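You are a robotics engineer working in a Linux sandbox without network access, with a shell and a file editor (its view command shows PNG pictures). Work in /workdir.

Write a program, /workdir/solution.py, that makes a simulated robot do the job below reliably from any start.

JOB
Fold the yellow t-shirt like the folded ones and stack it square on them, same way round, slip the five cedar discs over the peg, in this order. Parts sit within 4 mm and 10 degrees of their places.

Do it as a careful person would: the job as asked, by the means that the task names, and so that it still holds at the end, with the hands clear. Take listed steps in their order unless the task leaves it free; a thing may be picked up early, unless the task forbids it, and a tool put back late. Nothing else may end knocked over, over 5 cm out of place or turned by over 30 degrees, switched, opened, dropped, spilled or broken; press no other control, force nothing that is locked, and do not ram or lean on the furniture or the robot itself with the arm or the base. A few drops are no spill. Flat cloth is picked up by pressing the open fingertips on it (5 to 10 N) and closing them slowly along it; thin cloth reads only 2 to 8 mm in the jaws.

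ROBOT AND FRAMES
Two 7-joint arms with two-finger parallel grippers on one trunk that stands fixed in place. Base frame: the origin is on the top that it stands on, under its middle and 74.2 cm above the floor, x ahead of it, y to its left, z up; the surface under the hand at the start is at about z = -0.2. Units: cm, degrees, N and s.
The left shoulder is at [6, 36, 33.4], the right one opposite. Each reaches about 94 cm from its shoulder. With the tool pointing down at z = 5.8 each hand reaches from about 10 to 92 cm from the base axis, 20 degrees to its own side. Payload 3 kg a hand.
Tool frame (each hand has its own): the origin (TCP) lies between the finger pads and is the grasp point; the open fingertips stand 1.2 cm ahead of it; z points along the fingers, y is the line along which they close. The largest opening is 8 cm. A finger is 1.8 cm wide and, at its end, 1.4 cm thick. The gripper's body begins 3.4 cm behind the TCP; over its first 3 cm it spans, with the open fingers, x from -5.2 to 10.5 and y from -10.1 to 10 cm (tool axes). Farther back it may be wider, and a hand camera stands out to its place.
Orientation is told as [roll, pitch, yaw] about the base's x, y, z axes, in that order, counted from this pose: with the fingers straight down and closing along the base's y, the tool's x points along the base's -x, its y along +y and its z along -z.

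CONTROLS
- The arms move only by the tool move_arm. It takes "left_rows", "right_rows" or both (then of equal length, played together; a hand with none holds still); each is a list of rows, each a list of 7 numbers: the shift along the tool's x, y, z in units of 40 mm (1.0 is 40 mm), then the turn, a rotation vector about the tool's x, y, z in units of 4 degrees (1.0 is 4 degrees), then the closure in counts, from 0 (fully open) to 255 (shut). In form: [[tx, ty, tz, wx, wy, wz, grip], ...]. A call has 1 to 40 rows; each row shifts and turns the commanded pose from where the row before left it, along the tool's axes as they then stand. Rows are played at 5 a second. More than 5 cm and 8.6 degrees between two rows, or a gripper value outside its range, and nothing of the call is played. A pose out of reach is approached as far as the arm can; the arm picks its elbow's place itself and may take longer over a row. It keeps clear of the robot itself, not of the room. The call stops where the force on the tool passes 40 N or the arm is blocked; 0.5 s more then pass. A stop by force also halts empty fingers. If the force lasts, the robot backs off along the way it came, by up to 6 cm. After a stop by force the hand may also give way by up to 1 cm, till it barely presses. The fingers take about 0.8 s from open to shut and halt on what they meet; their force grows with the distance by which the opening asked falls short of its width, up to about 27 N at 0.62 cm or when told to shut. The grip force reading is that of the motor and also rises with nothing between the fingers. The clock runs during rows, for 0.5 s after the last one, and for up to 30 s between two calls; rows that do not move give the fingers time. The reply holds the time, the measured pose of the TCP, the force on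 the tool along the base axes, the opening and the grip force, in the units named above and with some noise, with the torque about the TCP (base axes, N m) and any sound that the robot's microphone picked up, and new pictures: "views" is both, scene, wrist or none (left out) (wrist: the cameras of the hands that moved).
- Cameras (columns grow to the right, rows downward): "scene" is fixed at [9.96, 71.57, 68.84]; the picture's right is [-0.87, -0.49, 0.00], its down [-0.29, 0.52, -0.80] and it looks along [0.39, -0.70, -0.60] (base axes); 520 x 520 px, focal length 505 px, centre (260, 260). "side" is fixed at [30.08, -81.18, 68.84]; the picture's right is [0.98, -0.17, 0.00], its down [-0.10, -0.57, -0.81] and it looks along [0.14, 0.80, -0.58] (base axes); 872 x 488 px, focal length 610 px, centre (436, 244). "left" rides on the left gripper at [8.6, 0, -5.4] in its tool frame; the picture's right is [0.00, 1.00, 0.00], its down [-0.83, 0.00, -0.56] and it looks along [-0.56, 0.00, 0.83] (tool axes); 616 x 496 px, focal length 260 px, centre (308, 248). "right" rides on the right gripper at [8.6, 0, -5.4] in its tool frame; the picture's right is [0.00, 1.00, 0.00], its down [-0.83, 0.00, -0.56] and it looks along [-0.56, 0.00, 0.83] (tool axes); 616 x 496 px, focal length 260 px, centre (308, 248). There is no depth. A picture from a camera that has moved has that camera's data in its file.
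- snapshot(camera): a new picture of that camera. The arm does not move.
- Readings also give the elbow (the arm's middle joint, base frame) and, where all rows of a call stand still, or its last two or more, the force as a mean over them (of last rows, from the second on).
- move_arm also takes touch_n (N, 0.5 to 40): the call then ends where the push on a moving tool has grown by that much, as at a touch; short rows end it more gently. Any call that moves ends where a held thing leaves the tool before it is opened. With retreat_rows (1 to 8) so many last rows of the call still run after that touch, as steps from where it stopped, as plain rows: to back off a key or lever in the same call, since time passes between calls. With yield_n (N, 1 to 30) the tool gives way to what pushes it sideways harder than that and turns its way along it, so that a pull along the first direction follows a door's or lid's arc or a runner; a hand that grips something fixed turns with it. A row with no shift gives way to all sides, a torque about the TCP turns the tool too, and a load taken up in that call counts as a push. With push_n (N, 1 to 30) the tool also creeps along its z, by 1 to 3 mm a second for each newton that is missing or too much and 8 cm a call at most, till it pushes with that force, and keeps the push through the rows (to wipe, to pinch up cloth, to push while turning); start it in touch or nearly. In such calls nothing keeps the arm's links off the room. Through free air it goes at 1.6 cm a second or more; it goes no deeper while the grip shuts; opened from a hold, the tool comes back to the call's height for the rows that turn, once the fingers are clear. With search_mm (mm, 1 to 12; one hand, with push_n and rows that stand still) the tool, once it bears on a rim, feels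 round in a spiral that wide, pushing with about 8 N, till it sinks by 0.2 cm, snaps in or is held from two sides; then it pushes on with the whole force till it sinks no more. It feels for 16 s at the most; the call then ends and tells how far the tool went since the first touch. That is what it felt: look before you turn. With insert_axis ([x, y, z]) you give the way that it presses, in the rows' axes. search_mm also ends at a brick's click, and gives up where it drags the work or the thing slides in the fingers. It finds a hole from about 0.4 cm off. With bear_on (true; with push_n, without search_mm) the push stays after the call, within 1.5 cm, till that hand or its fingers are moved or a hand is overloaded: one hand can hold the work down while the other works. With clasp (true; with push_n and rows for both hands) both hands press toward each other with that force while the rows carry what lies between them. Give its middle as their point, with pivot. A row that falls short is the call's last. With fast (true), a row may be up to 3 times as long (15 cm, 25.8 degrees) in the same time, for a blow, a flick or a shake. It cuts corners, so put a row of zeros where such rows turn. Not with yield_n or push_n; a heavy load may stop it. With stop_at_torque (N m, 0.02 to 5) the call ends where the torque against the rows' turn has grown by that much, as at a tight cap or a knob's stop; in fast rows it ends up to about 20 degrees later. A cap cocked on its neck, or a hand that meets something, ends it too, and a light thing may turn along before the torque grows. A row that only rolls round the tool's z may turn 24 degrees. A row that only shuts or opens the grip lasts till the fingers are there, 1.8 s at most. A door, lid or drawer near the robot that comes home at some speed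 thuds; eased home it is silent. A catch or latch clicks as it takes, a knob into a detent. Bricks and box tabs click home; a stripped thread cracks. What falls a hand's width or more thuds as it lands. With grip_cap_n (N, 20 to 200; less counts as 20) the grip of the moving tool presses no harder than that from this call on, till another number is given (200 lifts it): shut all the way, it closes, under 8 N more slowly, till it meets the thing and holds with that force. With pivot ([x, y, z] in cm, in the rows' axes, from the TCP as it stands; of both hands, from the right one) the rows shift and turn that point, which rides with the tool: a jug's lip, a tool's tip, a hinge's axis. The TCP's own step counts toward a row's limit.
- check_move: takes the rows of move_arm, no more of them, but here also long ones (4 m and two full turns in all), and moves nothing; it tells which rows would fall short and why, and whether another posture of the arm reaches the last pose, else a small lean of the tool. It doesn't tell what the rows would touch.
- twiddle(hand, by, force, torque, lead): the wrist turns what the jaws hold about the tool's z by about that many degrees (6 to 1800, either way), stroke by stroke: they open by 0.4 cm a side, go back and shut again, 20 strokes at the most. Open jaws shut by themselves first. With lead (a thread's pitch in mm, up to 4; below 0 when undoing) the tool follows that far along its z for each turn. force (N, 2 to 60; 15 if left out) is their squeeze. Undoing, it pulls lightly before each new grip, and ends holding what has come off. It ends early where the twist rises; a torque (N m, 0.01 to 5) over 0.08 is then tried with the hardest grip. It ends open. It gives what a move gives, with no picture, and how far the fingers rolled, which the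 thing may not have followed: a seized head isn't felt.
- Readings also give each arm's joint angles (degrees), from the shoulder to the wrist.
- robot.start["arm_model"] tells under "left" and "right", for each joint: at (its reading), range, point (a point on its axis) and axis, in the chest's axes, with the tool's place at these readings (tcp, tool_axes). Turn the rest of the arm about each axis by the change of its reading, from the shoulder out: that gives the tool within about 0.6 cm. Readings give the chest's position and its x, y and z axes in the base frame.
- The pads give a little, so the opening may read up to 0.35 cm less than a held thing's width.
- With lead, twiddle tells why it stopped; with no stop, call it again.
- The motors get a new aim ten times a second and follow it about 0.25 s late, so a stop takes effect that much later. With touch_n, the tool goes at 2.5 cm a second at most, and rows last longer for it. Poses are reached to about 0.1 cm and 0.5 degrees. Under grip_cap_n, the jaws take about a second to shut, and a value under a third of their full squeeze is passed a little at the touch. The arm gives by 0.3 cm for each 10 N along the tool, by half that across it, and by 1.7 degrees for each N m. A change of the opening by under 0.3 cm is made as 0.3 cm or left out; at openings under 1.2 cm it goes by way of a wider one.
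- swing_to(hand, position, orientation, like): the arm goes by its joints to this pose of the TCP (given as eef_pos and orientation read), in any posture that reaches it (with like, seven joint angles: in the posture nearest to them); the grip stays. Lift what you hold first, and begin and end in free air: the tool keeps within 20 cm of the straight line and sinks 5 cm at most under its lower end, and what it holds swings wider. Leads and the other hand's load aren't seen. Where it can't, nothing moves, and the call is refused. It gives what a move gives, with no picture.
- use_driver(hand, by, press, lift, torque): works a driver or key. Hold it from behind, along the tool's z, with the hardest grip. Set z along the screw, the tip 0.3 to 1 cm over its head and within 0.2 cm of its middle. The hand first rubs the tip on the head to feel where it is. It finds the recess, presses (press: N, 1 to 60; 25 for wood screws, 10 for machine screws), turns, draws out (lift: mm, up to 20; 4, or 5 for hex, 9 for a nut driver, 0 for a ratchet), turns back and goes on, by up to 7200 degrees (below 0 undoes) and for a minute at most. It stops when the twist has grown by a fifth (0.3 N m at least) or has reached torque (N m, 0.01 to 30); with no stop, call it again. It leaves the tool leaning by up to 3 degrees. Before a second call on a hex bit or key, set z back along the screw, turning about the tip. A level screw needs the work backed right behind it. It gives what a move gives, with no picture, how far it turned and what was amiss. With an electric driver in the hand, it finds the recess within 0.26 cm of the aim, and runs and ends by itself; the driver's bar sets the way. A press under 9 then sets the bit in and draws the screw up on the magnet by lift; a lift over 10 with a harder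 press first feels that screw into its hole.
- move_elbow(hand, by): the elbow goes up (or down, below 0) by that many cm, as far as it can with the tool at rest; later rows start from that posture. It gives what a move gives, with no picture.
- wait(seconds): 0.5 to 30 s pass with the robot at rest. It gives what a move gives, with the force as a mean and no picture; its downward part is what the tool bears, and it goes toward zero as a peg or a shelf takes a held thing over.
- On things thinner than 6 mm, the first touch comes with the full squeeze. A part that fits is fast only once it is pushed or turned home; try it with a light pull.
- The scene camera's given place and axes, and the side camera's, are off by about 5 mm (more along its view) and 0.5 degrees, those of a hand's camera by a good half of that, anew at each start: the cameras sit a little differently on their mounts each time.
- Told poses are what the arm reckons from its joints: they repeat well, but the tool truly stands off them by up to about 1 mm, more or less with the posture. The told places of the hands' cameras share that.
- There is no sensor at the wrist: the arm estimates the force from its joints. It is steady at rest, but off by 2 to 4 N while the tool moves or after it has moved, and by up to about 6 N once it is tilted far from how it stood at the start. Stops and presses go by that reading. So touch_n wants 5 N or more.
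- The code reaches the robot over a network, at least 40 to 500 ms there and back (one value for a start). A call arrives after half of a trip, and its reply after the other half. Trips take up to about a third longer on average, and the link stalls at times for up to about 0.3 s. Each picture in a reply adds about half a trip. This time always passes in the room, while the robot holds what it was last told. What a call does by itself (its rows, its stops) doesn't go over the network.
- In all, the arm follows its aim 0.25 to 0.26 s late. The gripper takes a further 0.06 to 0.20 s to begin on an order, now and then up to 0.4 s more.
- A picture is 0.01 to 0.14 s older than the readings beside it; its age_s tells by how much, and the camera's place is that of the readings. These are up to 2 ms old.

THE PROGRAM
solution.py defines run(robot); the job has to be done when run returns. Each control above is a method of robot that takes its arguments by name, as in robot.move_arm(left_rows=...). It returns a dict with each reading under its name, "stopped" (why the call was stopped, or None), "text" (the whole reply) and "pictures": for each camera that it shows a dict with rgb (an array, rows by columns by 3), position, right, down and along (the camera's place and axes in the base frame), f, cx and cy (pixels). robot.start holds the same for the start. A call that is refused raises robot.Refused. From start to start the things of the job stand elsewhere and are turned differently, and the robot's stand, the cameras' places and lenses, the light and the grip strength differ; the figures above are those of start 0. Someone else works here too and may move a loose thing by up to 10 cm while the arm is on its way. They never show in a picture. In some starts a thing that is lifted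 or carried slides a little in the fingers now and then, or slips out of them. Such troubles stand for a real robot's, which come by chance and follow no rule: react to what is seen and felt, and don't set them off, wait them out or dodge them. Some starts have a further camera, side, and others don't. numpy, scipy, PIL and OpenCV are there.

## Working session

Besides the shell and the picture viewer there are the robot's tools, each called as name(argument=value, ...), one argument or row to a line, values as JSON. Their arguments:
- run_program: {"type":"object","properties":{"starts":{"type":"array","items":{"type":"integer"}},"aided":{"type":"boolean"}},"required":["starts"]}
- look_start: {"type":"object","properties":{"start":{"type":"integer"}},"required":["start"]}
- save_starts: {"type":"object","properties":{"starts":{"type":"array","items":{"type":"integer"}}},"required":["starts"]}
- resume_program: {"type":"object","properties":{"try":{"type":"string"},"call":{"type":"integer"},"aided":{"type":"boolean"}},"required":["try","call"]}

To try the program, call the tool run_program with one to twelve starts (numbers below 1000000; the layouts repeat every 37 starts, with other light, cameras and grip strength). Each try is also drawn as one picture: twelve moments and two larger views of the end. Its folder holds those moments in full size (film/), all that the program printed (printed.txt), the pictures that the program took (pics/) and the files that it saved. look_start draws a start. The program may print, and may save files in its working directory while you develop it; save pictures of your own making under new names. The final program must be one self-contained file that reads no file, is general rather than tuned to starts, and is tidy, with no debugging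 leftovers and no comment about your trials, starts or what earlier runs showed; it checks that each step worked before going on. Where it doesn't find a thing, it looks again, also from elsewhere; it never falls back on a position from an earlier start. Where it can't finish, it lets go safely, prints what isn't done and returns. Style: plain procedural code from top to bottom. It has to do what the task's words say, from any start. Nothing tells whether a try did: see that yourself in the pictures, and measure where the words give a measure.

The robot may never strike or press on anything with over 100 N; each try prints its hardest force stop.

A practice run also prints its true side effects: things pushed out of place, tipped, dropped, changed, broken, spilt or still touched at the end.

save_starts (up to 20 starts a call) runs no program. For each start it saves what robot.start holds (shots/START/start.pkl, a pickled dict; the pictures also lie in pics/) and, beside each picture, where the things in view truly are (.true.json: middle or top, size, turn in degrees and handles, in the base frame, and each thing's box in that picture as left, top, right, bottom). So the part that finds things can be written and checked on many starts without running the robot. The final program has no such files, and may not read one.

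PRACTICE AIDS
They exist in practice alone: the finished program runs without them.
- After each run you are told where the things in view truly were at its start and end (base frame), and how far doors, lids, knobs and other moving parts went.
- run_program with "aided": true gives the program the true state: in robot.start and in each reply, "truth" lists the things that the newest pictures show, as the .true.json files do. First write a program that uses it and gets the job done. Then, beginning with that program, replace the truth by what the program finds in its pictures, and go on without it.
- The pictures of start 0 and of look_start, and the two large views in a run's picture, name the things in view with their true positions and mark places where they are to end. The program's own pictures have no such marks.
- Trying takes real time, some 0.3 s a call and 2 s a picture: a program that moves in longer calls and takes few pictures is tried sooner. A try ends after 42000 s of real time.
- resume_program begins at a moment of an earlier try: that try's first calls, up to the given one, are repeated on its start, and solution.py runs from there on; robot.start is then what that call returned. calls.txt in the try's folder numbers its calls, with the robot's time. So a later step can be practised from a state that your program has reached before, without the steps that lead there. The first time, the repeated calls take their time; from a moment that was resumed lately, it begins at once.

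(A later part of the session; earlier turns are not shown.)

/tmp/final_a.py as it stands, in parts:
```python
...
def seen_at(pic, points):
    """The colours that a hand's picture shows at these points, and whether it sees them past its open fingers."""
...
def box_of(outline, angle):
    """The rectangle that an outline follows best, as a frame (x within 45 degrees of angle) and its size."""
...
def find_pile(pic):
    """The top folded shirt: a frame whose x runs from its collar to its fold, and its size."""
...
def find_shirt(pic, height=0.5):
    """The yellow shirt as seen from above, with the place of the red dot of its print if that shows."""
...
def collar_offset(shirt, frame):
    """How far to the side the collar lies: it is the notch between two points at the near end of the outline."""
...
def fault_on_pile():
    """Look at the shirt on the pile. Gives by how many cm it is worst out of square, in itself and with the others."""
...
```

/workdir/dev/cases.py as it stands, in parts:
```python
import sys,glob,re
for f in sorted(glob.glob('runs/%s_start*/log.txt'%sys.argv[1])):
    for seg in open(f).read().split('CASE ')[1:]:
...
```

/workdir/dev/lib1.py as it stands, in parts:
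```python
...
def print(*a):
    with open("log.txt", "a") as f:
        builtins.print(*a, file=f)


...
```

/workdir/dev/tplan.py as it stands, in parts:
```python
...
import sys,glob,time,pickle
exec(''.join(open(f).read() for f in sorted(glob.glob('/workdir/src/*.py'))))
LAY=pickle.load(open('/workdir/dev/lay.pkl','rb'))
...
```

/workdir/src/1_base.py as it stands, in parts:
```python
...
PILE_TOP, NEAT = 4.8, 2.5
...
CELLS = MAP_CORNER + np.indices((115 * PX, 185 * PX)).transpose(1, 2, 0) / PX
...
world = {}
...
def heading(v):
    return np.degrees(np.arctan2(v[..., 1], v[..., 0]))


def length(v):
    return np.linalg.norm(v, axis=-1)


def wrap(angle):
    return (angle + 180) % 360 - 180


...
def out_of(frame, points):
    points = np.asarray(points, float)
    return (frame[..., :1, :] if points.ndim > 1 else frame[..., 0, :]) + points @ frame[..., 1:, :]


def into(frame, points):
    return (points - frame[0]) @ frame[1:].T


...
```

```bash
cd /workdir && cat src/2_vision.py
```

```text
# ---------------------------------------------------------------- seeing

def eye_pose(hand, spot, height, yaw, tilt=0.0):
    """The pose with the hand's camera over a spot, looking down, or by tilt degrees ahead."""
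    q = place(hand, spot, world["table_z"] + height, yaw, unit(yaw) * (34.2 - tilt))
    q[..., :3] -= tool_axes(q) @ CAMERA
    return q


def picture(hand):
    pic = world["robot"].snapshot(camera=hand)["pictures"][hand]
    return dict(pic, position=pic["position"] + measured_axes(hand) @ world["camera_shift"][hand])


def seen_at(pic, points):
    """The colours that a hand's picture shows at these points, and whether it sees them past its open fingers."""
    rays = points - pic["position"]
    ahead = np.maximum(rays @ np.asarray(pic["along"]), 1e-3)
    right, down = rays @ np.asarray(pic["right"]) / ahead, rays @ np.asarray(pic["down"]) / ahead
    col, row = pic["cx"] + pic["f"] * right - 0.5, pic["cy"] + pic["f"] * down - 0.5
    smooth = cv2.GaussianBlur(pic["rgb"].astype(np.float32), (0, 0), 0.7)
    rgb = cv2.remap(smooth, col.astype(np.float32), row.astype(np.float32), cv2.INTER_LINEAR) + 4
    seen = (col > 1) & (col < smooth.shape[1] - 2) & (row > 1) & (down < 0.7) & ((down < 0.26) | (abs(right) < 0.3))
    return rgb, seen


def top_view(pic, height):
    return seen_at(pic, np.dstack([CELLS, np.full(CELLS.shape[:2], world["table_z"] + height)]))


def redness(rgb):
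    return (rgb[..., 0] - rgb[..., 1]) / np.maximum(rgb[..., 0], rgb[..., 1])


def yellowness(rgb):
    return 1 - rgb[..., 2] / rgb[..., 1] - 1.3 * abs(redness(rgb))


def tidied(mask, operation, size):
    kernel = cv2.getStructuringElement(cv2.MORPH_ELLIPSE, (int(size * PX) | 1,) * 2)
    return cv2.morphologyEx(mask.astype(np.uint8), operation, kernel) > 0


def largest(mask):
    labels, count = ndimage.label(mask)
    return labels == 1 + np.argmax(np.bincount(labels.ravel())[1:]) if count else mask


def area(mask):
    return mask.sum() / PX ** 2


def outline_of(mask):
    contours = cv2.findContours(mask.astype(np.uint8), cv2.RETR_EXTERNAL, cv2.CHAIN_APPROX_NONE)[0]
    return resample(MAP_CORNER + max(contours, key=len)[:, 0, ::-1] / PX, 0.7)


def box_of(outline, angle):
    """The rectangle that an outline follows best, as a frame (x within 45 degrees of angle) and its size."""
    angles = angle + np.arange(-45, 45, 0.5)
    spans = [np.percentile(outline @ unit(angles + turn).T, [7, 93], axis=0) for turn in (0, 90)]
    best = np.argmin(np.diff(spans[0], axis=0) * np.diff(spans[1], axis=0))
    frame = frame_at((0, 0), angles[best])
    low, high = into(frame, outline).min(0), into(frame, outline).max(0)
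    return frame_at(out_of(frame, (low + high) / 2), angles[best]), high - low


def find_pile(pic):
    """The top folded shirt: a frame whose x runs from its collar to its fold, and its size."""
    rgb, seen = top_view(pic, 4.2)
    green = -redness(rgb)
    bright = seen & (rgb[..., 1] > 0.4 * np.percentile(rgb[..., 1][seen], 80)) & (rgb[..., 1] > 0.9 * rgb[..., 2])
    level = (np.percentile(green[bright], 40) + np.sort(green[bright])[-150 * PX ** 2:].min()) / 2
    labels = ndimage.label(tidied(bright & (green > level), cv2.MORPH_OPEN, 0.8))[0]
    patches = 1 + np.flatnonzero(np.bincount(labels.ravel())[1:] > 200 * PX ** 2)
    for label in sorted(patches, key=lambda patch: -green[labels == patch].mean()):
        mask = ndimage.binary_fill_holes(labels == label)
        frame, size = box_of(outline_of(mask), 0)
        if size[0] < size[1]:
            frame, size = box_of(outline_of(mask), heading(frame[2]))
        if size[0] < 30 and area(mask) > 0.7 * size.prod():
            along = into(frame, CELLS[mask])[:, 0]
            if np.sum(along > size[0] / 2 - 2) < np.sum(along < 2 - size[0] / 2):
                frame = frame_at(frame[0], heading(-frame[1]))
            return {"frame": frame, "size": size, "mask": mask, "level": level, "whole": seen[tidied(mask, cv2.MORPH_DILATE, 2)].all()}
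    return None


def find_shirt(pic, height=0.5):
    """The yellow shirt as seen from above, with the place of the red dot of its print if that shows."""
    rgb, seen = top_view(pic, height)
    yellow = yellowness(rgb)
    lit = seen & (world["on_table"] > -4) & (rgb[..., 1] > 25)
    if area(lit) < 150:
        return None
    cloth = np.sort(yellow[lit])[-100 * PX ** 2]
    if cloth < max(np.percentile(yellow[lit], 30), 0) + 0.22:
        return None
    wood = np.median(yellow[lit & (yellow < cloth - 0.2)]).clip(0)
    mask = tidied(lit & (yellow > (cloth + wood) / 2), cv2.MORPH_OPEN, 0.6)
    tint = redness(rgb) - np.median(redness(rgb)[lit])
    printed = tidied(mask, cv2.MORPH_DILATE, 5) & lit & (abs(tint) > 0.15) & (world["free"] > 1) & (rgb.max(-1) > 50)
    printed &= (tint < 0) | (rgb[..., 0] > 0.7 * np.median(rgb[..., 0][lit]))
    mask = ndimage.binary_fill_holes(largest(tidied(mask | tidied(printed, cv2.MORPH_OPEN, 0.6), cv2.MORPH_CLOSE, 1.4)))
    if area(mask) < 100:
        return None
    red = (redness(rgb) - np.median(redness(rgb)[mask])) * (mask & (rgb[..., 0] > 0.75 * np.median(rgb[..., 0][mask])))
    labels = ndimage.label(tidied(red > max(0.14, red.max() / 2), cv2.MORPH_OPEN, 1.2))[0]
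    dot = (labels > 0) & (labels == labels.flat[np.argmax(cv2.blur(red - yellow, (2 * PX, 2 * PX)) + 9 * (labels > 0))])
    return {"mask": mask, "depth": depth_in(mask), "outline": outline_of(mask), "rgb": rgb,
            "dot": CELLS[dot].mean(0) if area(dot) > 3 else None,
            "whole": seen[tidied(mask, cv2.MORPH_DILATE, 1)].all()}


def flap_edge(shirt, frame, low, high):
    """How dark the darkest thin line in a rectangle of the plain cloth is. Over 1, it is taken for the edge of a flap."""
    rgb, mask = shirt["rgb"], shirt["mask"]
    tint = redness(rgb) - np.median(redness(rgb)[mask])
    printed = mask & (abs(tint) > 0.13) & ((tint < 0) | (rgb[..., 0] > 0.75 * np.median(rgb[..., 0][mask])))
    plain = (shirt["depth"] > 0.6) & ~tidied(tidied(printed, cv2.MORPH_OPEN, 1), cv2.MORPH_DILATE, 1.2)
    shade = np.where(plain, np.log(rgb).mean(-1), np.nan)
    strokes = np.array([out_of(frame_at((0, 0), angle), grid_of(np.linspace(-2, 2, 7), (-0.5, 0, 0.5))) for angle in range(0, 180, 15)])
    middles = out_of(frame, grid_of(*np.linspace(low, high, 50).T))
    darkness = np.median(sample(shade, middles[:, :, None, None, None] + strokes) @ (0.5, -1, 0.5), -1)
    grain = np.nanmedian(abs(shade[3:] - shade[:-3]))
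    return np.nan_to_num(darkness).max() / (2.8 * grain + 0.034)


def ring_of(grid, radius):
    """A map's values on a circle round each cell."""
    return np.array([np.roll(grid, shift, (0, 1)) for shift in np.round(unit(np.arange(0, 360, 30)) * radius * PX).astype(int)])


def peaks_of(score, least):
    peaks = (score == ndimage.maximum_filter(score, 3 * PX)) & (score > least)
    spots = []
    for peak, top in sorted(zip(CELLS[peaks].tolist(), score[peaks]), key=lambda found: -found[1]):
        weights = np.maximum(0, score - top / 2) * (length(CELLS - peak) < 1.2)
        spots.append(np.average(CELLS.reshape(-1, 2), axis=0, weights=weights.ravel()))
    return spots


def find_peg(pic, near, within):
    """The peg, from a picture taken about straight above it: a spot of pale wood with the brown board all round.

    The board's label can look much the same, so a spot where the peg is expected counts before all others."""
    rgb, seen = top_view(pic, near[2] - world["table_z"])
    pale = np.log(cv2.GaussianBlur(np.maximum(2 * rgb[..., 1] - rgb[..., 2], 4), (0, 0), 0.15 * PX))
    score = (pale - ring_of(pale, 1.6).max(0)) * (seen & (rgb[..., 2] < 0.85 * rgb[..., 0]))
    for radius in (2, within):
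        spots = peaks_of(score * (length(CELLS - near[:2]) < radius), 0.2)
        if spots:
            return np.r_[spots[0], near[2]]
    return None


def find_discs(pic, height=2.2, on_rim=False):
    """The middles of orange rings whose tops are at about this height over the table, or of any small orange spots."""
    rgb, seen = top_view(pic, height)
    orange = cv2.GaussianBlur(rgb[..., 0] - rgb[..., 1], (0, 0), 0.12 * PX) * seen
    ring, around = np.sort(ring_of(orange, 1.2), axis=0), np.sort(ring_of(orange, DISC_RADIUS + 0.9), axis=0)
    score = np.minimum(ring[1] - orange, 1.3 * (ring[1] - around[6])) / (abs(ring[6]) + 15)
    if on_rim:
        spot = cv2.GaussianBlur(orange, (0, 0), 0.8 * PX)
        score = 1.25 * (spot - around[10]) / (abs(spot) + 15) * ring_of(seen, 3).all(0)
    return peaks_of(score * (world["on_table"] > 0), 0.25)


def find_edge(pic, middle, angle, reach):
    """The table's edge that lies toward angle from a spot: its outward normal and its offset along that."""
    best = (-np.inf, None, None)
    offsets = np.arange(8, 60, 0.5)
    for normal in angle + np.arange(-8, 8.1, 1):
        points = out_of(frame_at(middle, normal), grid_of(offsets, np.arange(-reach, reach)))
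        rgb, seen = seen_at(pic, np.dstack([points, np.full(points.shape[:2], world["table_z"])]))
        wood = np.minimum(yellowness(rgb), 0.15) + 0.1 * np.log(rgb[..., 1])
        drop = np.where(seen[:-3] & seen[3:], np.clip(wood[:-3] - wood[3:], -0.3, 0.3), 0).mean(1)
        drop = ndimage.gaussian_filter1d(drop, 1)
        if drop.max() > best[0]:
            best = (drop.max(), unit(normal), middle @ unit(normal) + offsets[np.argmax(drop)] + 0.75)
    return best[1:]


def map_table(pics):
    """Note where the table ends, which part of it is bare, and the middle of the room for folding."""
    pile = world["pile"]["frame"]
    far, far_at = find_edge(pics["right"], out_of(pile, (-5, -40)), heading(pile[1]), 22)
    side, side_at = find_edge(pics["right"], out_of(pile, (-8, -40)), heading(far) - 90, 20)
    world["on_table"] = np.minimum(far_at - CELLS @ far, side_at - CELLS @ side).astype(np.float32)
    world["work"] = frame_at(np.linalg.solve([far, side], [far_at - 20, (side_at + pile[0] @ side + 10) / 2]), heading(far))
    views = {hand: top_view(pic, 0.5) for hand, pic in pics.items()}
    nearer = length(CELLS - pics["left"]["position"][:2]) < length(CELLS - pics["right"]["position"][:2]) + 20
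    things = np.zeros(CELLS.shape[:2], bool)
    for hand, share in (("left", nearer), ("right", ~(nearer & views["left"][1]))):
        rgb, seen = views[hand]
        seen, brown = seen & (world["on_table"] > 1.5), redness(rgb) + rgb[..., 2] / rgb[..., 1] / 2
        things |= seen & share & (brown > np.median(brown[seen]) + 0.08) & (rgb[..., 0] > 35)
    labels = ndimage.label(tidied(things, cv2.MORPH_OPEN, 1.0))[0]
    things = (labels > 0) & (np.bincount(labels.ravel())[labels] > 25 * PX ** 2)
    stack = tidied(world["pile"]["mask"], cv2.MORPH_DILATE, 1.5)
    bare = ~(things | tidied(stack, cv2.MORPH_DILATE, 3))
    for x, y, radius, foot, top in POSTS:
        bare &= (CELLS[..., 0] > x + min(radius, 9)) | (abs(CELLS[..., 1] - y) > radius)
    world.update(bare=depth_in(bare), free=np.minimum(depth_in(bare), world["on_table"]), off_discs=np.full(bare.shape, 9.0))
    world["obstacles"].update(low=(depth_in(things), 3.0), pile=(depth_in(stack) + 1.2, PILE_TOP + 1.5))


def bare_spot(room):
    """A pose of the right hand just over the table, where there is room and both hands reach."""
    room = np.minimum(room, 13) - 0.05 * length(CELLS - world["peg"][:2])
    spots = CELLS[::PX, ::PX][((room > 1) & (CELLS[..., 1] < world["peg"][1]))[::PX, ::PX]]
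    poses = {hand: place(hand, spots, world["table_z"] + 3.2, heading(spots - SHOULDER[hand][:2]) + 2 * MID_YAW[hand]) for hand in HANDS}
    return poses["right"][np.argmax(sample(room, spots) + 5 * np.minimum(leeway("right", poses["right"]), 4)
                                    + 0.5 * np.minimum(leeway("left", poses["left"]), 4))]


def feel_height(q):
    """The height of what the right hand's fingertips meet under a pose, or nan."""
    look_from({"left": rest_pose("left"), "right": raised(q, 14)})
    for _ in range(4 * go({"right": q}, gap=3)):
        if touch_down("right", raised(q, -4.5)):
            grip(["right"], [3] * 5, push_n=9)
        if reading("right", "ft_force")[2] > 5.5:
            return pose("right")[2] - TIP
    return np.nan


def feel_table(shirt):
    """Find the table's height by touch. It counts once two spots agree."""
    room, heights = np.minimum(world["free"], -shirt["depth"]), []
    for _ in range(4):
        q = bare_spot(room)
        room = np.where(length(CELLS - q[:2]) < 8, 0, room)
        heights.append(feel_height(q))
        for earlier in heights[:-1]:
            if abs(earlier - heights[-1]) < 0.3:
                world["table_z"] = earlier
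                return True
    return False


def look_from(stop):
    """Bring the hands to these poses and open the fingers out of the cameras' view."""
    bring(stop)
    if any(world["gap"][hand] < 8 for hand in stop):
        grip(stop, [8])


def view_from_above(hand, spot, height, tilt, aside=()):
    """A hand's picture from over a spot. It faces the table's far edge, unless the arm has more room otherwise."""
    poses = eye_pose(hand, spot, height, heading(world["work"][1]) + np.array([0, 30, -30, 60, -60, 90, -90, 130, 180]), tilt)
    look_from({hand: poses[np.argmax(np.minimum(leeway(hand, poses), 3))], **{other: rest_pose(other) for other in aside}})
    return picture(hand)


def survey():
    """Find the pile, the peg, the table's edges and height, and the room to work in."""
    for spot, beside in [((48, 12), (6, 0)), ((55, 28), (8, 3)), ((45, -8), (8, -3)), ((35, 20), (3, 0)), ((60, 5), (7, 0))]:
        look_from({"left": eye_pose("left", spot, 52, 0, 8), "right": eye_pose("right", np.add(spot, (0, -50)), 50, 0, 8)})
        pile = find_pile(picture("left"))
        if pile is None:
            continue
        ahead = frame_at(pile["frame"][0], wrap(4 * heading(pile["frame"][1])) / 4)
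        before_pile = out_of(ahead, np.subtract((-pile["size"][0] / 2, 0), beside))
        look_from({"left": eye_pose("left", before_pile, 48, heading(ahead[1]), 12),
                   "right": eye_pose("right", out_of(ahead, (-2, -46)), 52, heading(ahead[1]), 10)})
        pics = {hand: picture(hand) for hand in HANDS}
        pile, peg = find_pile(pics["left"]), find_peg(pics["left"], np.r_[before_pile, PEG_TOP], 9)
        if pile is None or peg is None or length(pile["frame"][0] - ahead[0]) > 12:
            continue
        world.update(pile=pile, peg=peg)
        map_table(pics)
        shirt = find_shirt(pics["right"]) or look_at_shirt()
        if shirt and feel_table(shirt) and look_at_pile():
            world["peg"][2] = world["table_z"] + PEG_TOP
            map_table(pics)
            return True
    return False


def over_pile():
    return view_from_above("left", world["pile"]["frame"][0], 44, 8, ["right"])


def look_at_pile():
    pile = find_pile(over_pile())
    if pile and pile["whole"]:
        world["pile"] = pile
    return pile is world["pile"]


def look_at_shirt():
    """See the whole shirt from above with the right hand's camera, from several places if need be. Note the discs beside it."""
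    shirt = None
    for spot in out_of(world["work"], [(0, 0), (0, 25), (-12, -15), (10, -10)]):
        if shirt:
            spot = (shirt["outline"].min(0) + shirt["outline"].max(0)) / 2
        pic = view_from_above("right", spot, 50, 10, ["left"])
        shirt = find_shirt(pic)
        for disc in find_discs(pic) if shirt else []:
            if sample(shirt["depth"], disc) < 0:
                world["off_discs"] = np.minimum(world["off_discs"], length(CELLS - disc) - DISC_RADIUS)
        if shirt and shirt["whole"]:
            break
    return shirt
```

```bash
cd /workdir && cat dev/tail.py; for s in 550 551 552 553 554 555 556 557 558 559 560 561; do echo $s $(ls runs/055_start$s/pics/*_left.png | xargs -n1 basename | tr '\n' ' ') $(cat runs/055_start$s/printed.txt) $(tail -1 runs/055_start$s/calls.txt); done
```

```text
# ================================================================ DEV ONLY
import os, time, pickle, builtins, traceback
START = int(os.getcwd().split("start")[-1].split("_")[0]) if "_start" in os.getcwd() else -1
world["camera_shift"] = {hand: np.zeros(3) for hand in HANDS}
DEV = {"n": 0, "t0": time.time(), "truth": {}, "im": None}


def log(*a):
    with open("log.txt", "a") as f:
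        builtins.print("[%5.1f %4d]" % (world["reply"].get("time", 0), time.time() - DEV["t0"]), *a, file=f)


def r1(v):
    return np.round(np.asarray(v, float), 1).tolist()


def after(name):
    def deco(hook):
        inner = globals().get(name)
        def outer(*a, **k):
            out = inner(*a, **k)
            try:
                hook(out, *a, **k)
            except Exception:
                log("HOOK", traceback.format_exc())
            return out
        globals()[name] = outer
    return deco


def PXL(q):
    return np.round((np.asarray(q)[..., :2] - MAP_CORNER)[..., ::-1] * PX).astype("int32")


def flush(text=None):
    if DEV["im"] is not None:
        if text:
            DEV["text"].append(text)
        c = PXL(world["work"][0] + (0, 8))
        im = cv2.getRectSubPix(DEV["im"], (470, 320), tuple(map(float, c)))[::-1, ::-1].copy()
        for i, t in enumerate(DEV["text"]):
            cv2.putText(im, t, (3, 315 - 14 * i), 0, .45, (255, 0, 0), 1)
        cv2.imwrite("o%02d.png" % DEV["n"], im)


def picture(hand):
    r = world["robot"].snapshot(camera=hand)
    DEV["things"] = r.get("truth", [])
    for t in DEV["things"]:
        DEV["truth"][t["name"]] = t
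    pic = r["pictures"][hand]
    return dict(pic, position=pic["position"] + measured_axes(hand) @ world["camera_shift"][hand]) if hand in HANDS else pic


_swing = swing_straight


def swing_straight(hand, q, *a):
    robot = world["robot"]
    class Spy:
        Refused = robot.Refused
        def __getattr__(self, n):
            return getattr(robot, n)
        def swing_to(self, **k):
            try:
                r = robot.swing_to(**k)
                d = np.array(r[hand + "_joint angles"]) - k["like"]
                extra = remarks(r)
                if abs(d).max() > 6 or r["stopped"] or "leant" in r["text"]:
                    log("   swung", hand[0], d.round().astype(int).tolist(), r["stopped"] or "", extra if r["stopped"] or "leant" in r["text"] else "")
                return r
            except robot.Refused as e:
                log("   REFUSED", r1(k["position"]), r1(k["orientation"]), str(e)[:170])
                raise
    world["robot"] = Spy()
    try:
        return _swing(hand, q, *a)
    finally:
        world["robot"] = robot


@after("play")
def _(out, rows, **k):
    r = world["reply"]
    extra = remarks(r)
    if extra:
        log("   remark:", extra, [reading(h, "finger_gap") for h in HANDS], [np.round(reading(h, "joint angles")).astype(int).tolist() for h in HANDS if " hand out" in r["text"] or r["stopped"] and "touch_n" not in k])


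@after("go")
def _(out, *stops, **k):
    if not out and "touch_n" not in k:
        log("   GO FAILED", {h: (r1(q), r1(pose(h)), r1(leeway(h, q)), r1(reading(h, "elbow"))) for h, q in stops[-1].items()})
    if k.get("touch_n") == 5:
        log("   stretched to %.1f of %.1f" % (length(pose("left")[:2] - pose("right")[:2]), length(stops[-1]["left"][:2] - stops[-1]["right"][:2])), [reading(h, "ft_force") for h in HANDS])


@after("pinch")
def _(out, stop, *a, **k):
    log("   pinch", out, [(h, reading(h, "finger_gap"), reading(h, "finger_force"), r1(pose(h)[2] - world["table_z"]), reading(h, "ft_force")[2]) for h in stop])


after("grip")(lambda out, hands, gaps, **k: len(gaps) > 4 and gaps[-1] == 0 and "push_n" in k and log("   closed", [reading(h, "finger_gap") for h in hands]))


@after("survey")
def _(out):
    log("survey", out, "z %.2f" % world["table_z"], r1(world["pile"]["frame"][0]), r1(heading(world["pile"]["frame"][1])), r1(world["pile"]["size"]), "work", r1(world["work"][0]), r1(heading(world["work"][1])), {k: DEV["truth"].get("folded green t-shirt", {}).get(k) for k in ("centre", "yaw")}, DEV["truth"].get("washing board", {}).get("foot_top_z"))
    pickle.dump({k: v for k, v in world.items() if k not in ("robot", "reply")}, open("world.pkl", "wb"))


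@after("find_shirt")
def _(out, pic, *a):
    if out:
        DEV["n"] += 1
        im = np.clip(out["rgb"][..., ::-1], 0, 255).astype("uint8").copy()
        im[abs(world["free"]) < .11] = (0, 255, 0)
        cv2.polylines(im, [PXL(out["outline"])], True, (0, 0, 0), 1)
        t = DEV["truth"].get("yellow t-shirt")
        if t:
            for p, c in zip(t["own_corners"] + [t["neck"]], [(0, 0, 255)] * 2 + [(0, 160, 0)] * 2 + [(0, 0, 0)]):
                cv2.circle(im, tuple(map(int, PXL(p))), 3, c, -1)
        DEV.update(im=im, text=[], shirt=out)
        pickle.dump((pic, t), open("o%02d.pkl" % DEV["n"], "wb"))
        log("look o%02d area %d" % (DEV["n"], area(out["mask"])), "whole" if out["whole"] else "CUT", t and (t["lies_open"], r1(t["top_z"] - world["table_z"])))
        flush()


@after("fit_shirt")
def _(out, shirt):
    if out[1] is not None:
        cv2.polylines(DEV["im"], [PXL(on_table(out[1], resample(SHIRT, .5)))], True, (255, 0, 0), 1)
        flush("e %.2f face %d" % (out[0], face_of(out[1], shirt)))
        log("   fit %.2f face %d" % (out[0], face_of(out[1], shirt)))


KINDS = ['Llim', 'Lreach', 'Lpole', 'Lself', 'Lbent', 'Lhand', 'Rlim', 'Rreach', 'Rpole', 'Rself', 'Rbent', 'Rhand', 'arms', 'Ltip', 'Rtip']


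def why(m):
    f = faults_of(m, m['style'])[:-16].reshape(15, -1); r = np.where(f < .85, 3 - 2 * f, (4.75 - f) / 3)
    return ' '.join('%s%.1f@%d' % (k, x.min(), x.argmin()) for k, x in zip(KINDS, r) if x.min() < 1.3)


_take_hold = take_hold


def take_hold(m, *a):
    st, L = m["start"], m["lay"]
    for sg, c in ((1, (255, 0, 255)), (-1, (255, 128, 0))):
        cv2.circle(DEV["im"], tuple(map(int, PXL(st[:2] + sg * st[3] / 2 * unit(st[2])))), 6, c, 2)
    cv2.polylines(DEV["im"], [PXL(out_of(lay_frame(L), [(L[3] / 2, abs(L[4])), (L[3] / 2, 0), (-L[3] / 2, 0)]))], False, (255, 255, 255), 1)
    h = m.get("hold")
    text = "%s cost %.0f (%d>%d) run %.0f" % ("%s%+d%s" % (h[0], h[1], "LR"[h[2] < 0]) if h else "fold", m["cost"], st[2], L[2], L[4])
    flush(text)
    log(" MOVE", text, why(m), m["style"].round().astype(int).tolist())
    pickle.dump(m, open("m%02d.pkl" % DEV["n"], "wb"))
    return _take_hold(m, *a)


@after("strip_frame")
def _(out, s, turn):
    b, size = box_of(s["outline"], turn)
    lo, hi = sides_of(into(b, s["outline"]), (-17, -9, -1, 7, 15))
    log("   STRIP", out is not None, r1(size), "widths", r1(hi - lo), "dot", s["dot"] is not None and r1(into(b if out is None else out, s["dot"])))


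for _n in ("give_up_hold", "trail_out", "fold_second_side", "stack_on_pile"):
    after(_n)(lambda out, *a, _n=_n: log("  ", _n, out))
after("locate_peg")(lambda out: log("locate_peg", out, np.round(world["peg"], 2).tolist(), {k: DEV["truth"].get("washing board", {}).get(k) for k in ("centre", "yaw", "foot_top_z")}))
after("find_peg")(lambda out, *a: log("   find_peg", out if out is None else np.round(out, 2).tolist()))


@after("find_discs")
def _(out, pic, *a):
    T = [t["centre"][:2] for t in DEV.get("things", []) if t["name"] == "cedar disc"]
    log("   discs", r1(out), "err", T and r1([length(np.array(T) - d).min() for d in out]))


after("plan_grasp")(lambda out, *a: log("plan_grasp", out and (out[0], r1(out[1]), r1(leeway(*out))), DEV.pop("short", ""), DEV.pop("why", "")))
after("touch_down")(lambda out, h, by: log("   touch", out, "z %.2f" % (pose(h)[2] - world["table_z"]), np.round(pose(h)[:2], 2).tolist(), reading(h, "ft_force"), reading(h, "finger_gap")))
after("swing")(lambda out, h, q, *a: out or log("   SWING FAILED", h, r1(q), r1(leeway(h, q)), world["reply"]["stopped"]))
after("shortfall")(lambda out, h, way: "fall short" in out and DEV.update(short=DEV.get("short", 0) + 1, why=out[:200]))
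after("lower_to_disc")(lambda out, h, *a: log("   lower %.2f" % out, a[1], r1(pose(h)), DEV.pop("short", ""), DEV.pop("why", "")))
for _n in ("fetch_disc", "grip_centred", "slip_over_peg", "thread_discs"):
    after(_n)(lambda out, *a, _n=_n: log("  ", _n, out, [reading(h, "finger_gap") for h in HANDS]))


@after("fault_on_pile")
def _(out):
    s, pile = DEV["shirt"], world["pile"]["frame"]
    f, size = box_of(s["outline"], heading(pile[1]))
    t = DEV["truth"].get("yellow t-shirt")
    o = into(f, s["outline"])
    log("FINAL widths", r1([np.ptp(o[abs(o[:, 0] - v) < 1.2, 1]) for v in (9, 4, -1, -4, -7)]))
    log("FINAL fault %.1f" % out, "at", r1(into(pile, f[0])), r1(wrap(heading(f[1]) - heading(pile[1]))), "size", r1(size), "fill %.2f" % (area(s["mask"]) / size.prod()), t and r1(t["top_z"] - world["table_z"] - 4.9), t and r1(into(pile, np.array(t["own_corners"] + [t["neck"]])[:, :2])))
    DEV["f"] = DEV.get("f", 0) + 1
    pic = pickle.load(open("o%02d.pkl" % DEV["n"], "rb"))[0]
    g = out_of(pile, np.stack(np.meshgrid(np.arange(17, -17, -.1), np.arange(15, -15, -.1), indexing="ij"), -1))
    im = np.clip(seen_at(pic, np.dstack([g, np.full(g.shape[:2], world["table_z"] + 6)]))[0], 0, 255).astype("uint8")[..., ::-1].copy()
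    cv2.rectangle(im, (150 - 94, 170 - 114), (150 + 94, 170 + 114), (255, 0, 0), 1)
    tiles = [im]
    for cam in ("scene", "side"):
        if cam in world["robot"].start["pictures"]:
            p = picture(cam)
            d = np.r_[pile[0], 5] - p["position"]; z = d @ p["along"]
            w = int(p["f"] * 36 / z)
            tiles.append(cv2.resize(cv2.getRectSubPix(np.ascontiguousarray(p["rgb"][..., ::-1]), (w, w), (float(p["cx"] + p["f"] * (d @ p["right"]) / z), float(p["cy"] + p["f"] * (d @ p["down"]) / z))), (340, 340), interpolation=cv2.INTER_CUBIC))
    cv2.imwrite("final%d.png" % DEV["f"], np.hstack(tiles))


def remarks(r):
    return [l.replace("out of reach, approached as far as the arm can", "short").split("; the commanded")[0][:150] for l in r["text"].split("\n") if not l.startswith(("left_", "right_", "chest", "time")) and "so far" not in l[:40] and "changed by as much as was asked" not in l and "joints allow a turn" not in l]
550 000_left.png 003_left.png 007_left.png 029_left.png 143_left.png 165_left.png 335_left.png Not done: not all five discs are on the peg. 955 1042.2 s move_arm
551 000_left.png 003_left.png 007_left.png 030_left.png 147_left.png 169_left.png 343 795.6 s snapshot
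552 000_left.png 003_left.png 007_left.png 029_left.png 168_left.png 188_left.png 305_left.png 324_left.png 404_left.png 425_left.png 568 1403.4 s snapshot
553 000_left.png 003_left.png 007_left.png 030_left.png 147_left.png 168_left.png 355 763.5 s snapshot
554 000_left.png 003_left.png 007_left.png 030_left.png 157_left.png 178_left.png 351 911.0 s snapshot
555 000_left.png 003_left.png 007_left.png 031_left.png 152_left.png 179_left.png 317_left.png 338_left.png 518 1308.4 s snapshot
556 000_left.png 003_left.png 007_left.png 030_left.png 127_left.png 151_left.png 490_left.png 510_left.png 680 2052.9 s snapshot
557 000_left.png 003_left.png 007_left.png 030_left.png 602_left.png 621_left.png 748 2200.8 s snapshot
558 000_left.png 003_left.png 007_left.png 029_left.png 143_left.png 163_left.png 321 794.4 s snapshot
559 000_left.png 003_left.png 007_left.png 031_left.png 173_left.png 193_left.png 292_left.png 313_left.png 410_left.png 430_left.png 613 1859.1 s snapshot
560 000_left.png 003_left.png 007_left.png 031_left.png 203_left.png 222_left.png 404 1100.2 s snapshot
561 000_left.png 003_left.png 007_left.png 029_left.png 139_left.png 159_left.png 317 824.6 s snapshot
```

```bash
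cd /workdir && cat > dev/fin.py <<'E'
# usage: fin.py RUN  -> view/fin.jpg (rectified last view of the pile of each start of a clean run)
import sys,glob,json,numpy as np
from PIL import Image
exec(''.join(open(f).read() for f in sorted(glob.glob('/workdir/src/*.py'))))
def load(f):
    j=json.load(open(f[:-4]+'.json')); j['rgb']=np.array(Image.open(f).convert('RGB')); j['position']=np.array(j['position']); return j
ims=[]
for d in sorted(glob.glob('runs/%s_start*'%sys.argv[1])):
    ps=[load(f) for f in sorted(glob.glob(d+'/pics/*_left.png'))]
    z0=ps[3]['position']
    ps=[p for p in ps[3:] if length(p['position']-z0)<3]
    world.update(table_z=z0[2]-44,on_table=np.full(CELLS.shape[:2],9.),free=np.full(CELLS.shape[:2],-9.))
    pile=world['pile']=find_pile(ps[0]); fr=pile['frame']; pic=ps[-1]
    over_pile=lambda: pic
    f=fault_on_pile(); s=find_shirt(pic,PILE_TOP+1.5)
    b,size=box_of(s['outline'],heading(fr[1]))
    o=into(fr,s['outline'])
    print(d[-3:],'fault %.1f'%f,'pile',pile['size'].round(1),'size',size.round(1),'at',into(fr,b[0]).round(1),'turn %.1f'%wrap(heading(b[1])-heading(fr[1])),'edges',(np.array([-o.min(0),o.max(0)])-(11.45,9.45)).round(1).ravel(),'collar %.1f'%collar_offset(s,fr))
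    g=out_of(fr,np.stack(np.meshgrid(np.arange(17,-17,-.1),np.arange(15,-15,-.1),indexing='ij'),-1))
    im=np.clip(seen_at(pic,np.dstack([g,np.full(g.shape[:2],world['table_z']+6)]))[0],0,255).astype('uint8')[...,::-1].copy()
    cv2.rectangle(im,(150-94,170-114),(150+94,170+114),(255,0,0),1); cv2.putText(im,d[-3:],(3,14),0,.5,(255,0,255),1)
    ims.append(im)
while len(ims)%4: ims.append(0*ims[0])
cv2.imwrite('view/fin.jpg',np.vstack([np.hstack(ims[i:i+4]) for i in range(0,len(ims),4)]),[1,92])
E
python3 dev/fin.py 055
```

```text
550 fault 1.8 pile [22.  18.6] size [23.5 17.6] at [-0.7 -0.3] turn -0.5 edges [ 1.1 -0.4 -0.4 -0.9] collar -1.0
551 fault 2.0 pile [21.7 18.4] size [22.6 18.6] at [-0.8 -0.2] turn -1.5 edges [ 0.7 -0.1 -0.9 -0.1] collar 1.4
552 fault 2.2 pile [22.1 18.7] size [22.4 17.8] at [0.  0.1] turn -9.5 edges [ 0.5 -0.9  0.4  0.7] collar 1.8
553 fault 1.2 pile [21.7 18.2] size [22.7 17.8] at [ 0.1 -0.1] turn 4.0 edges [-0.6 -0.1  0.  -1.1] collar -0.4
554 fault 1.5 pile [21.7 18.1] size [23.1 18.2] at [0.3 0.4] turn 2.5 edges [-0.2 -0.5  0.4 -0.3] collar 0.4
555 fault 1.9 pile [21.9 18.4] size [22.8 18.5] at [-0.9 -0.3] turn 0.0 edges [ 0.8  0.1 -1.  -0.5] collar 0.4
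556 fault 1.3 pile [22.  18.6] size [22.4 18.6] at [-0.3  0.1] turn -1.5 edges [ 0.2 -0.4 -0.5  0.1] collar 0.8
557 fault 2.0 pile [21.9 18.5] size [22.1 17.5] at [0.9 0.7] turn 1.0 edges [-1.2 -1.4  0.5 -0.1] collar -0.8
558 fault 1.8 pile [21.9 18.3] size [22.6 18. ] at [-0.4 -0.3] turn 1.5 edges [ 0.2  0.1 -0.5 -0.8] collar 0.6
559 fault 2.3 pile [21.6 18.3] size [22.7 16.7] at [-0.5 -1. ] turn 5.5 edges [ 0.6  0.2 -0.8 -1.2] collar -1.0
560 fault 1.7 pile [22.4 18.7] size [22.9 18.6] at [-0.3 -0. ] turn 4.0 edges [ 0.4  0.2 -0.4 -0.7] collar 0.0
561 fault 1.4 pile [22.1 18.5] size [23.2 19.5] at [ 0.5 -0. ] turn -2.5 edges [-0.6  0.1  0.7  0.5] collar 0.8
```

View /workdir/view/fin.jpg

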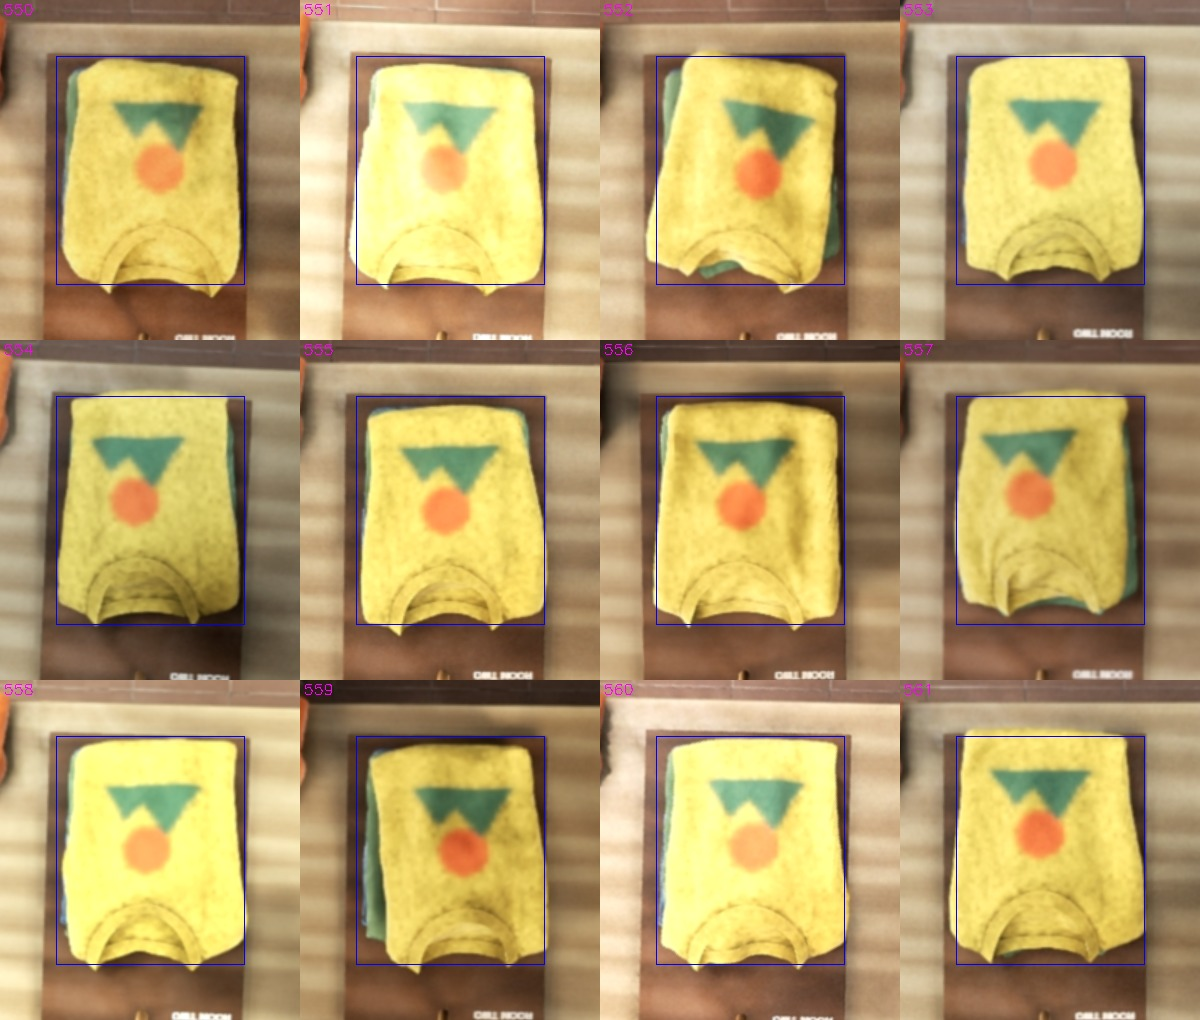

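```bash
cd /workdir && sed -e "s/for d in sorted(glob.glob('runs\/%s_start\*'%sys.argv\[1\])):/for d,k in [('runs\/%s_start%s'%(sys.argv[1],a.split(':')[0]),int(a.split(':')[1])) for a in sys.argv[2:]]:/" -e "s/pic=ps\[-1\]/pic=ps[k]/" dev/fin.py > dev/fin2.py && python3 dev/fin2.py 055 552:1 552:3 555:1 556:1 559:1 559:3
```

```text
552 fault 35.0 pile [22.1 18.7] size [14.7 34.8] at [ -9.4 -32.2] turn 27.0 edges [ 10.9  35.2  -6.7 -23.5] collar -5.2
552 fault 34.2 pile [22.1 18.7] size [14.5 28.1] at [ -6.1 -30.3] turn 4.0 edges [  2.6  34.5 -10.  -25.3] collar -5.2
555 fault inf pile [21.9 18.4] size [14.2 17.6] at [-11.2 -34.5] turn 0.5 edges [  6.9  33.8 -15.5 -35.1] collar -5.2
556 fault 47.5 pile [22.  18.6] size [14.4 37.3] at [  9.2 -27.9] turn 1.5 edges [-13.   36.9   4.8 -18.6] collar -5.2
559 fault inf pile [21.6 18.3] size [14.8 24. ] at [  1.7 -36.2] turn 13.0 edges [ -3.9  36.9  -0.5 -32.5] collar -5.2
559 fault inf pile [21.6 18.3] size [14.1 25.2] at [  0.2 -35. ] turn 12.5 edges [ -2.5  36.5  -1.7 -30.8] collar -5.2
```

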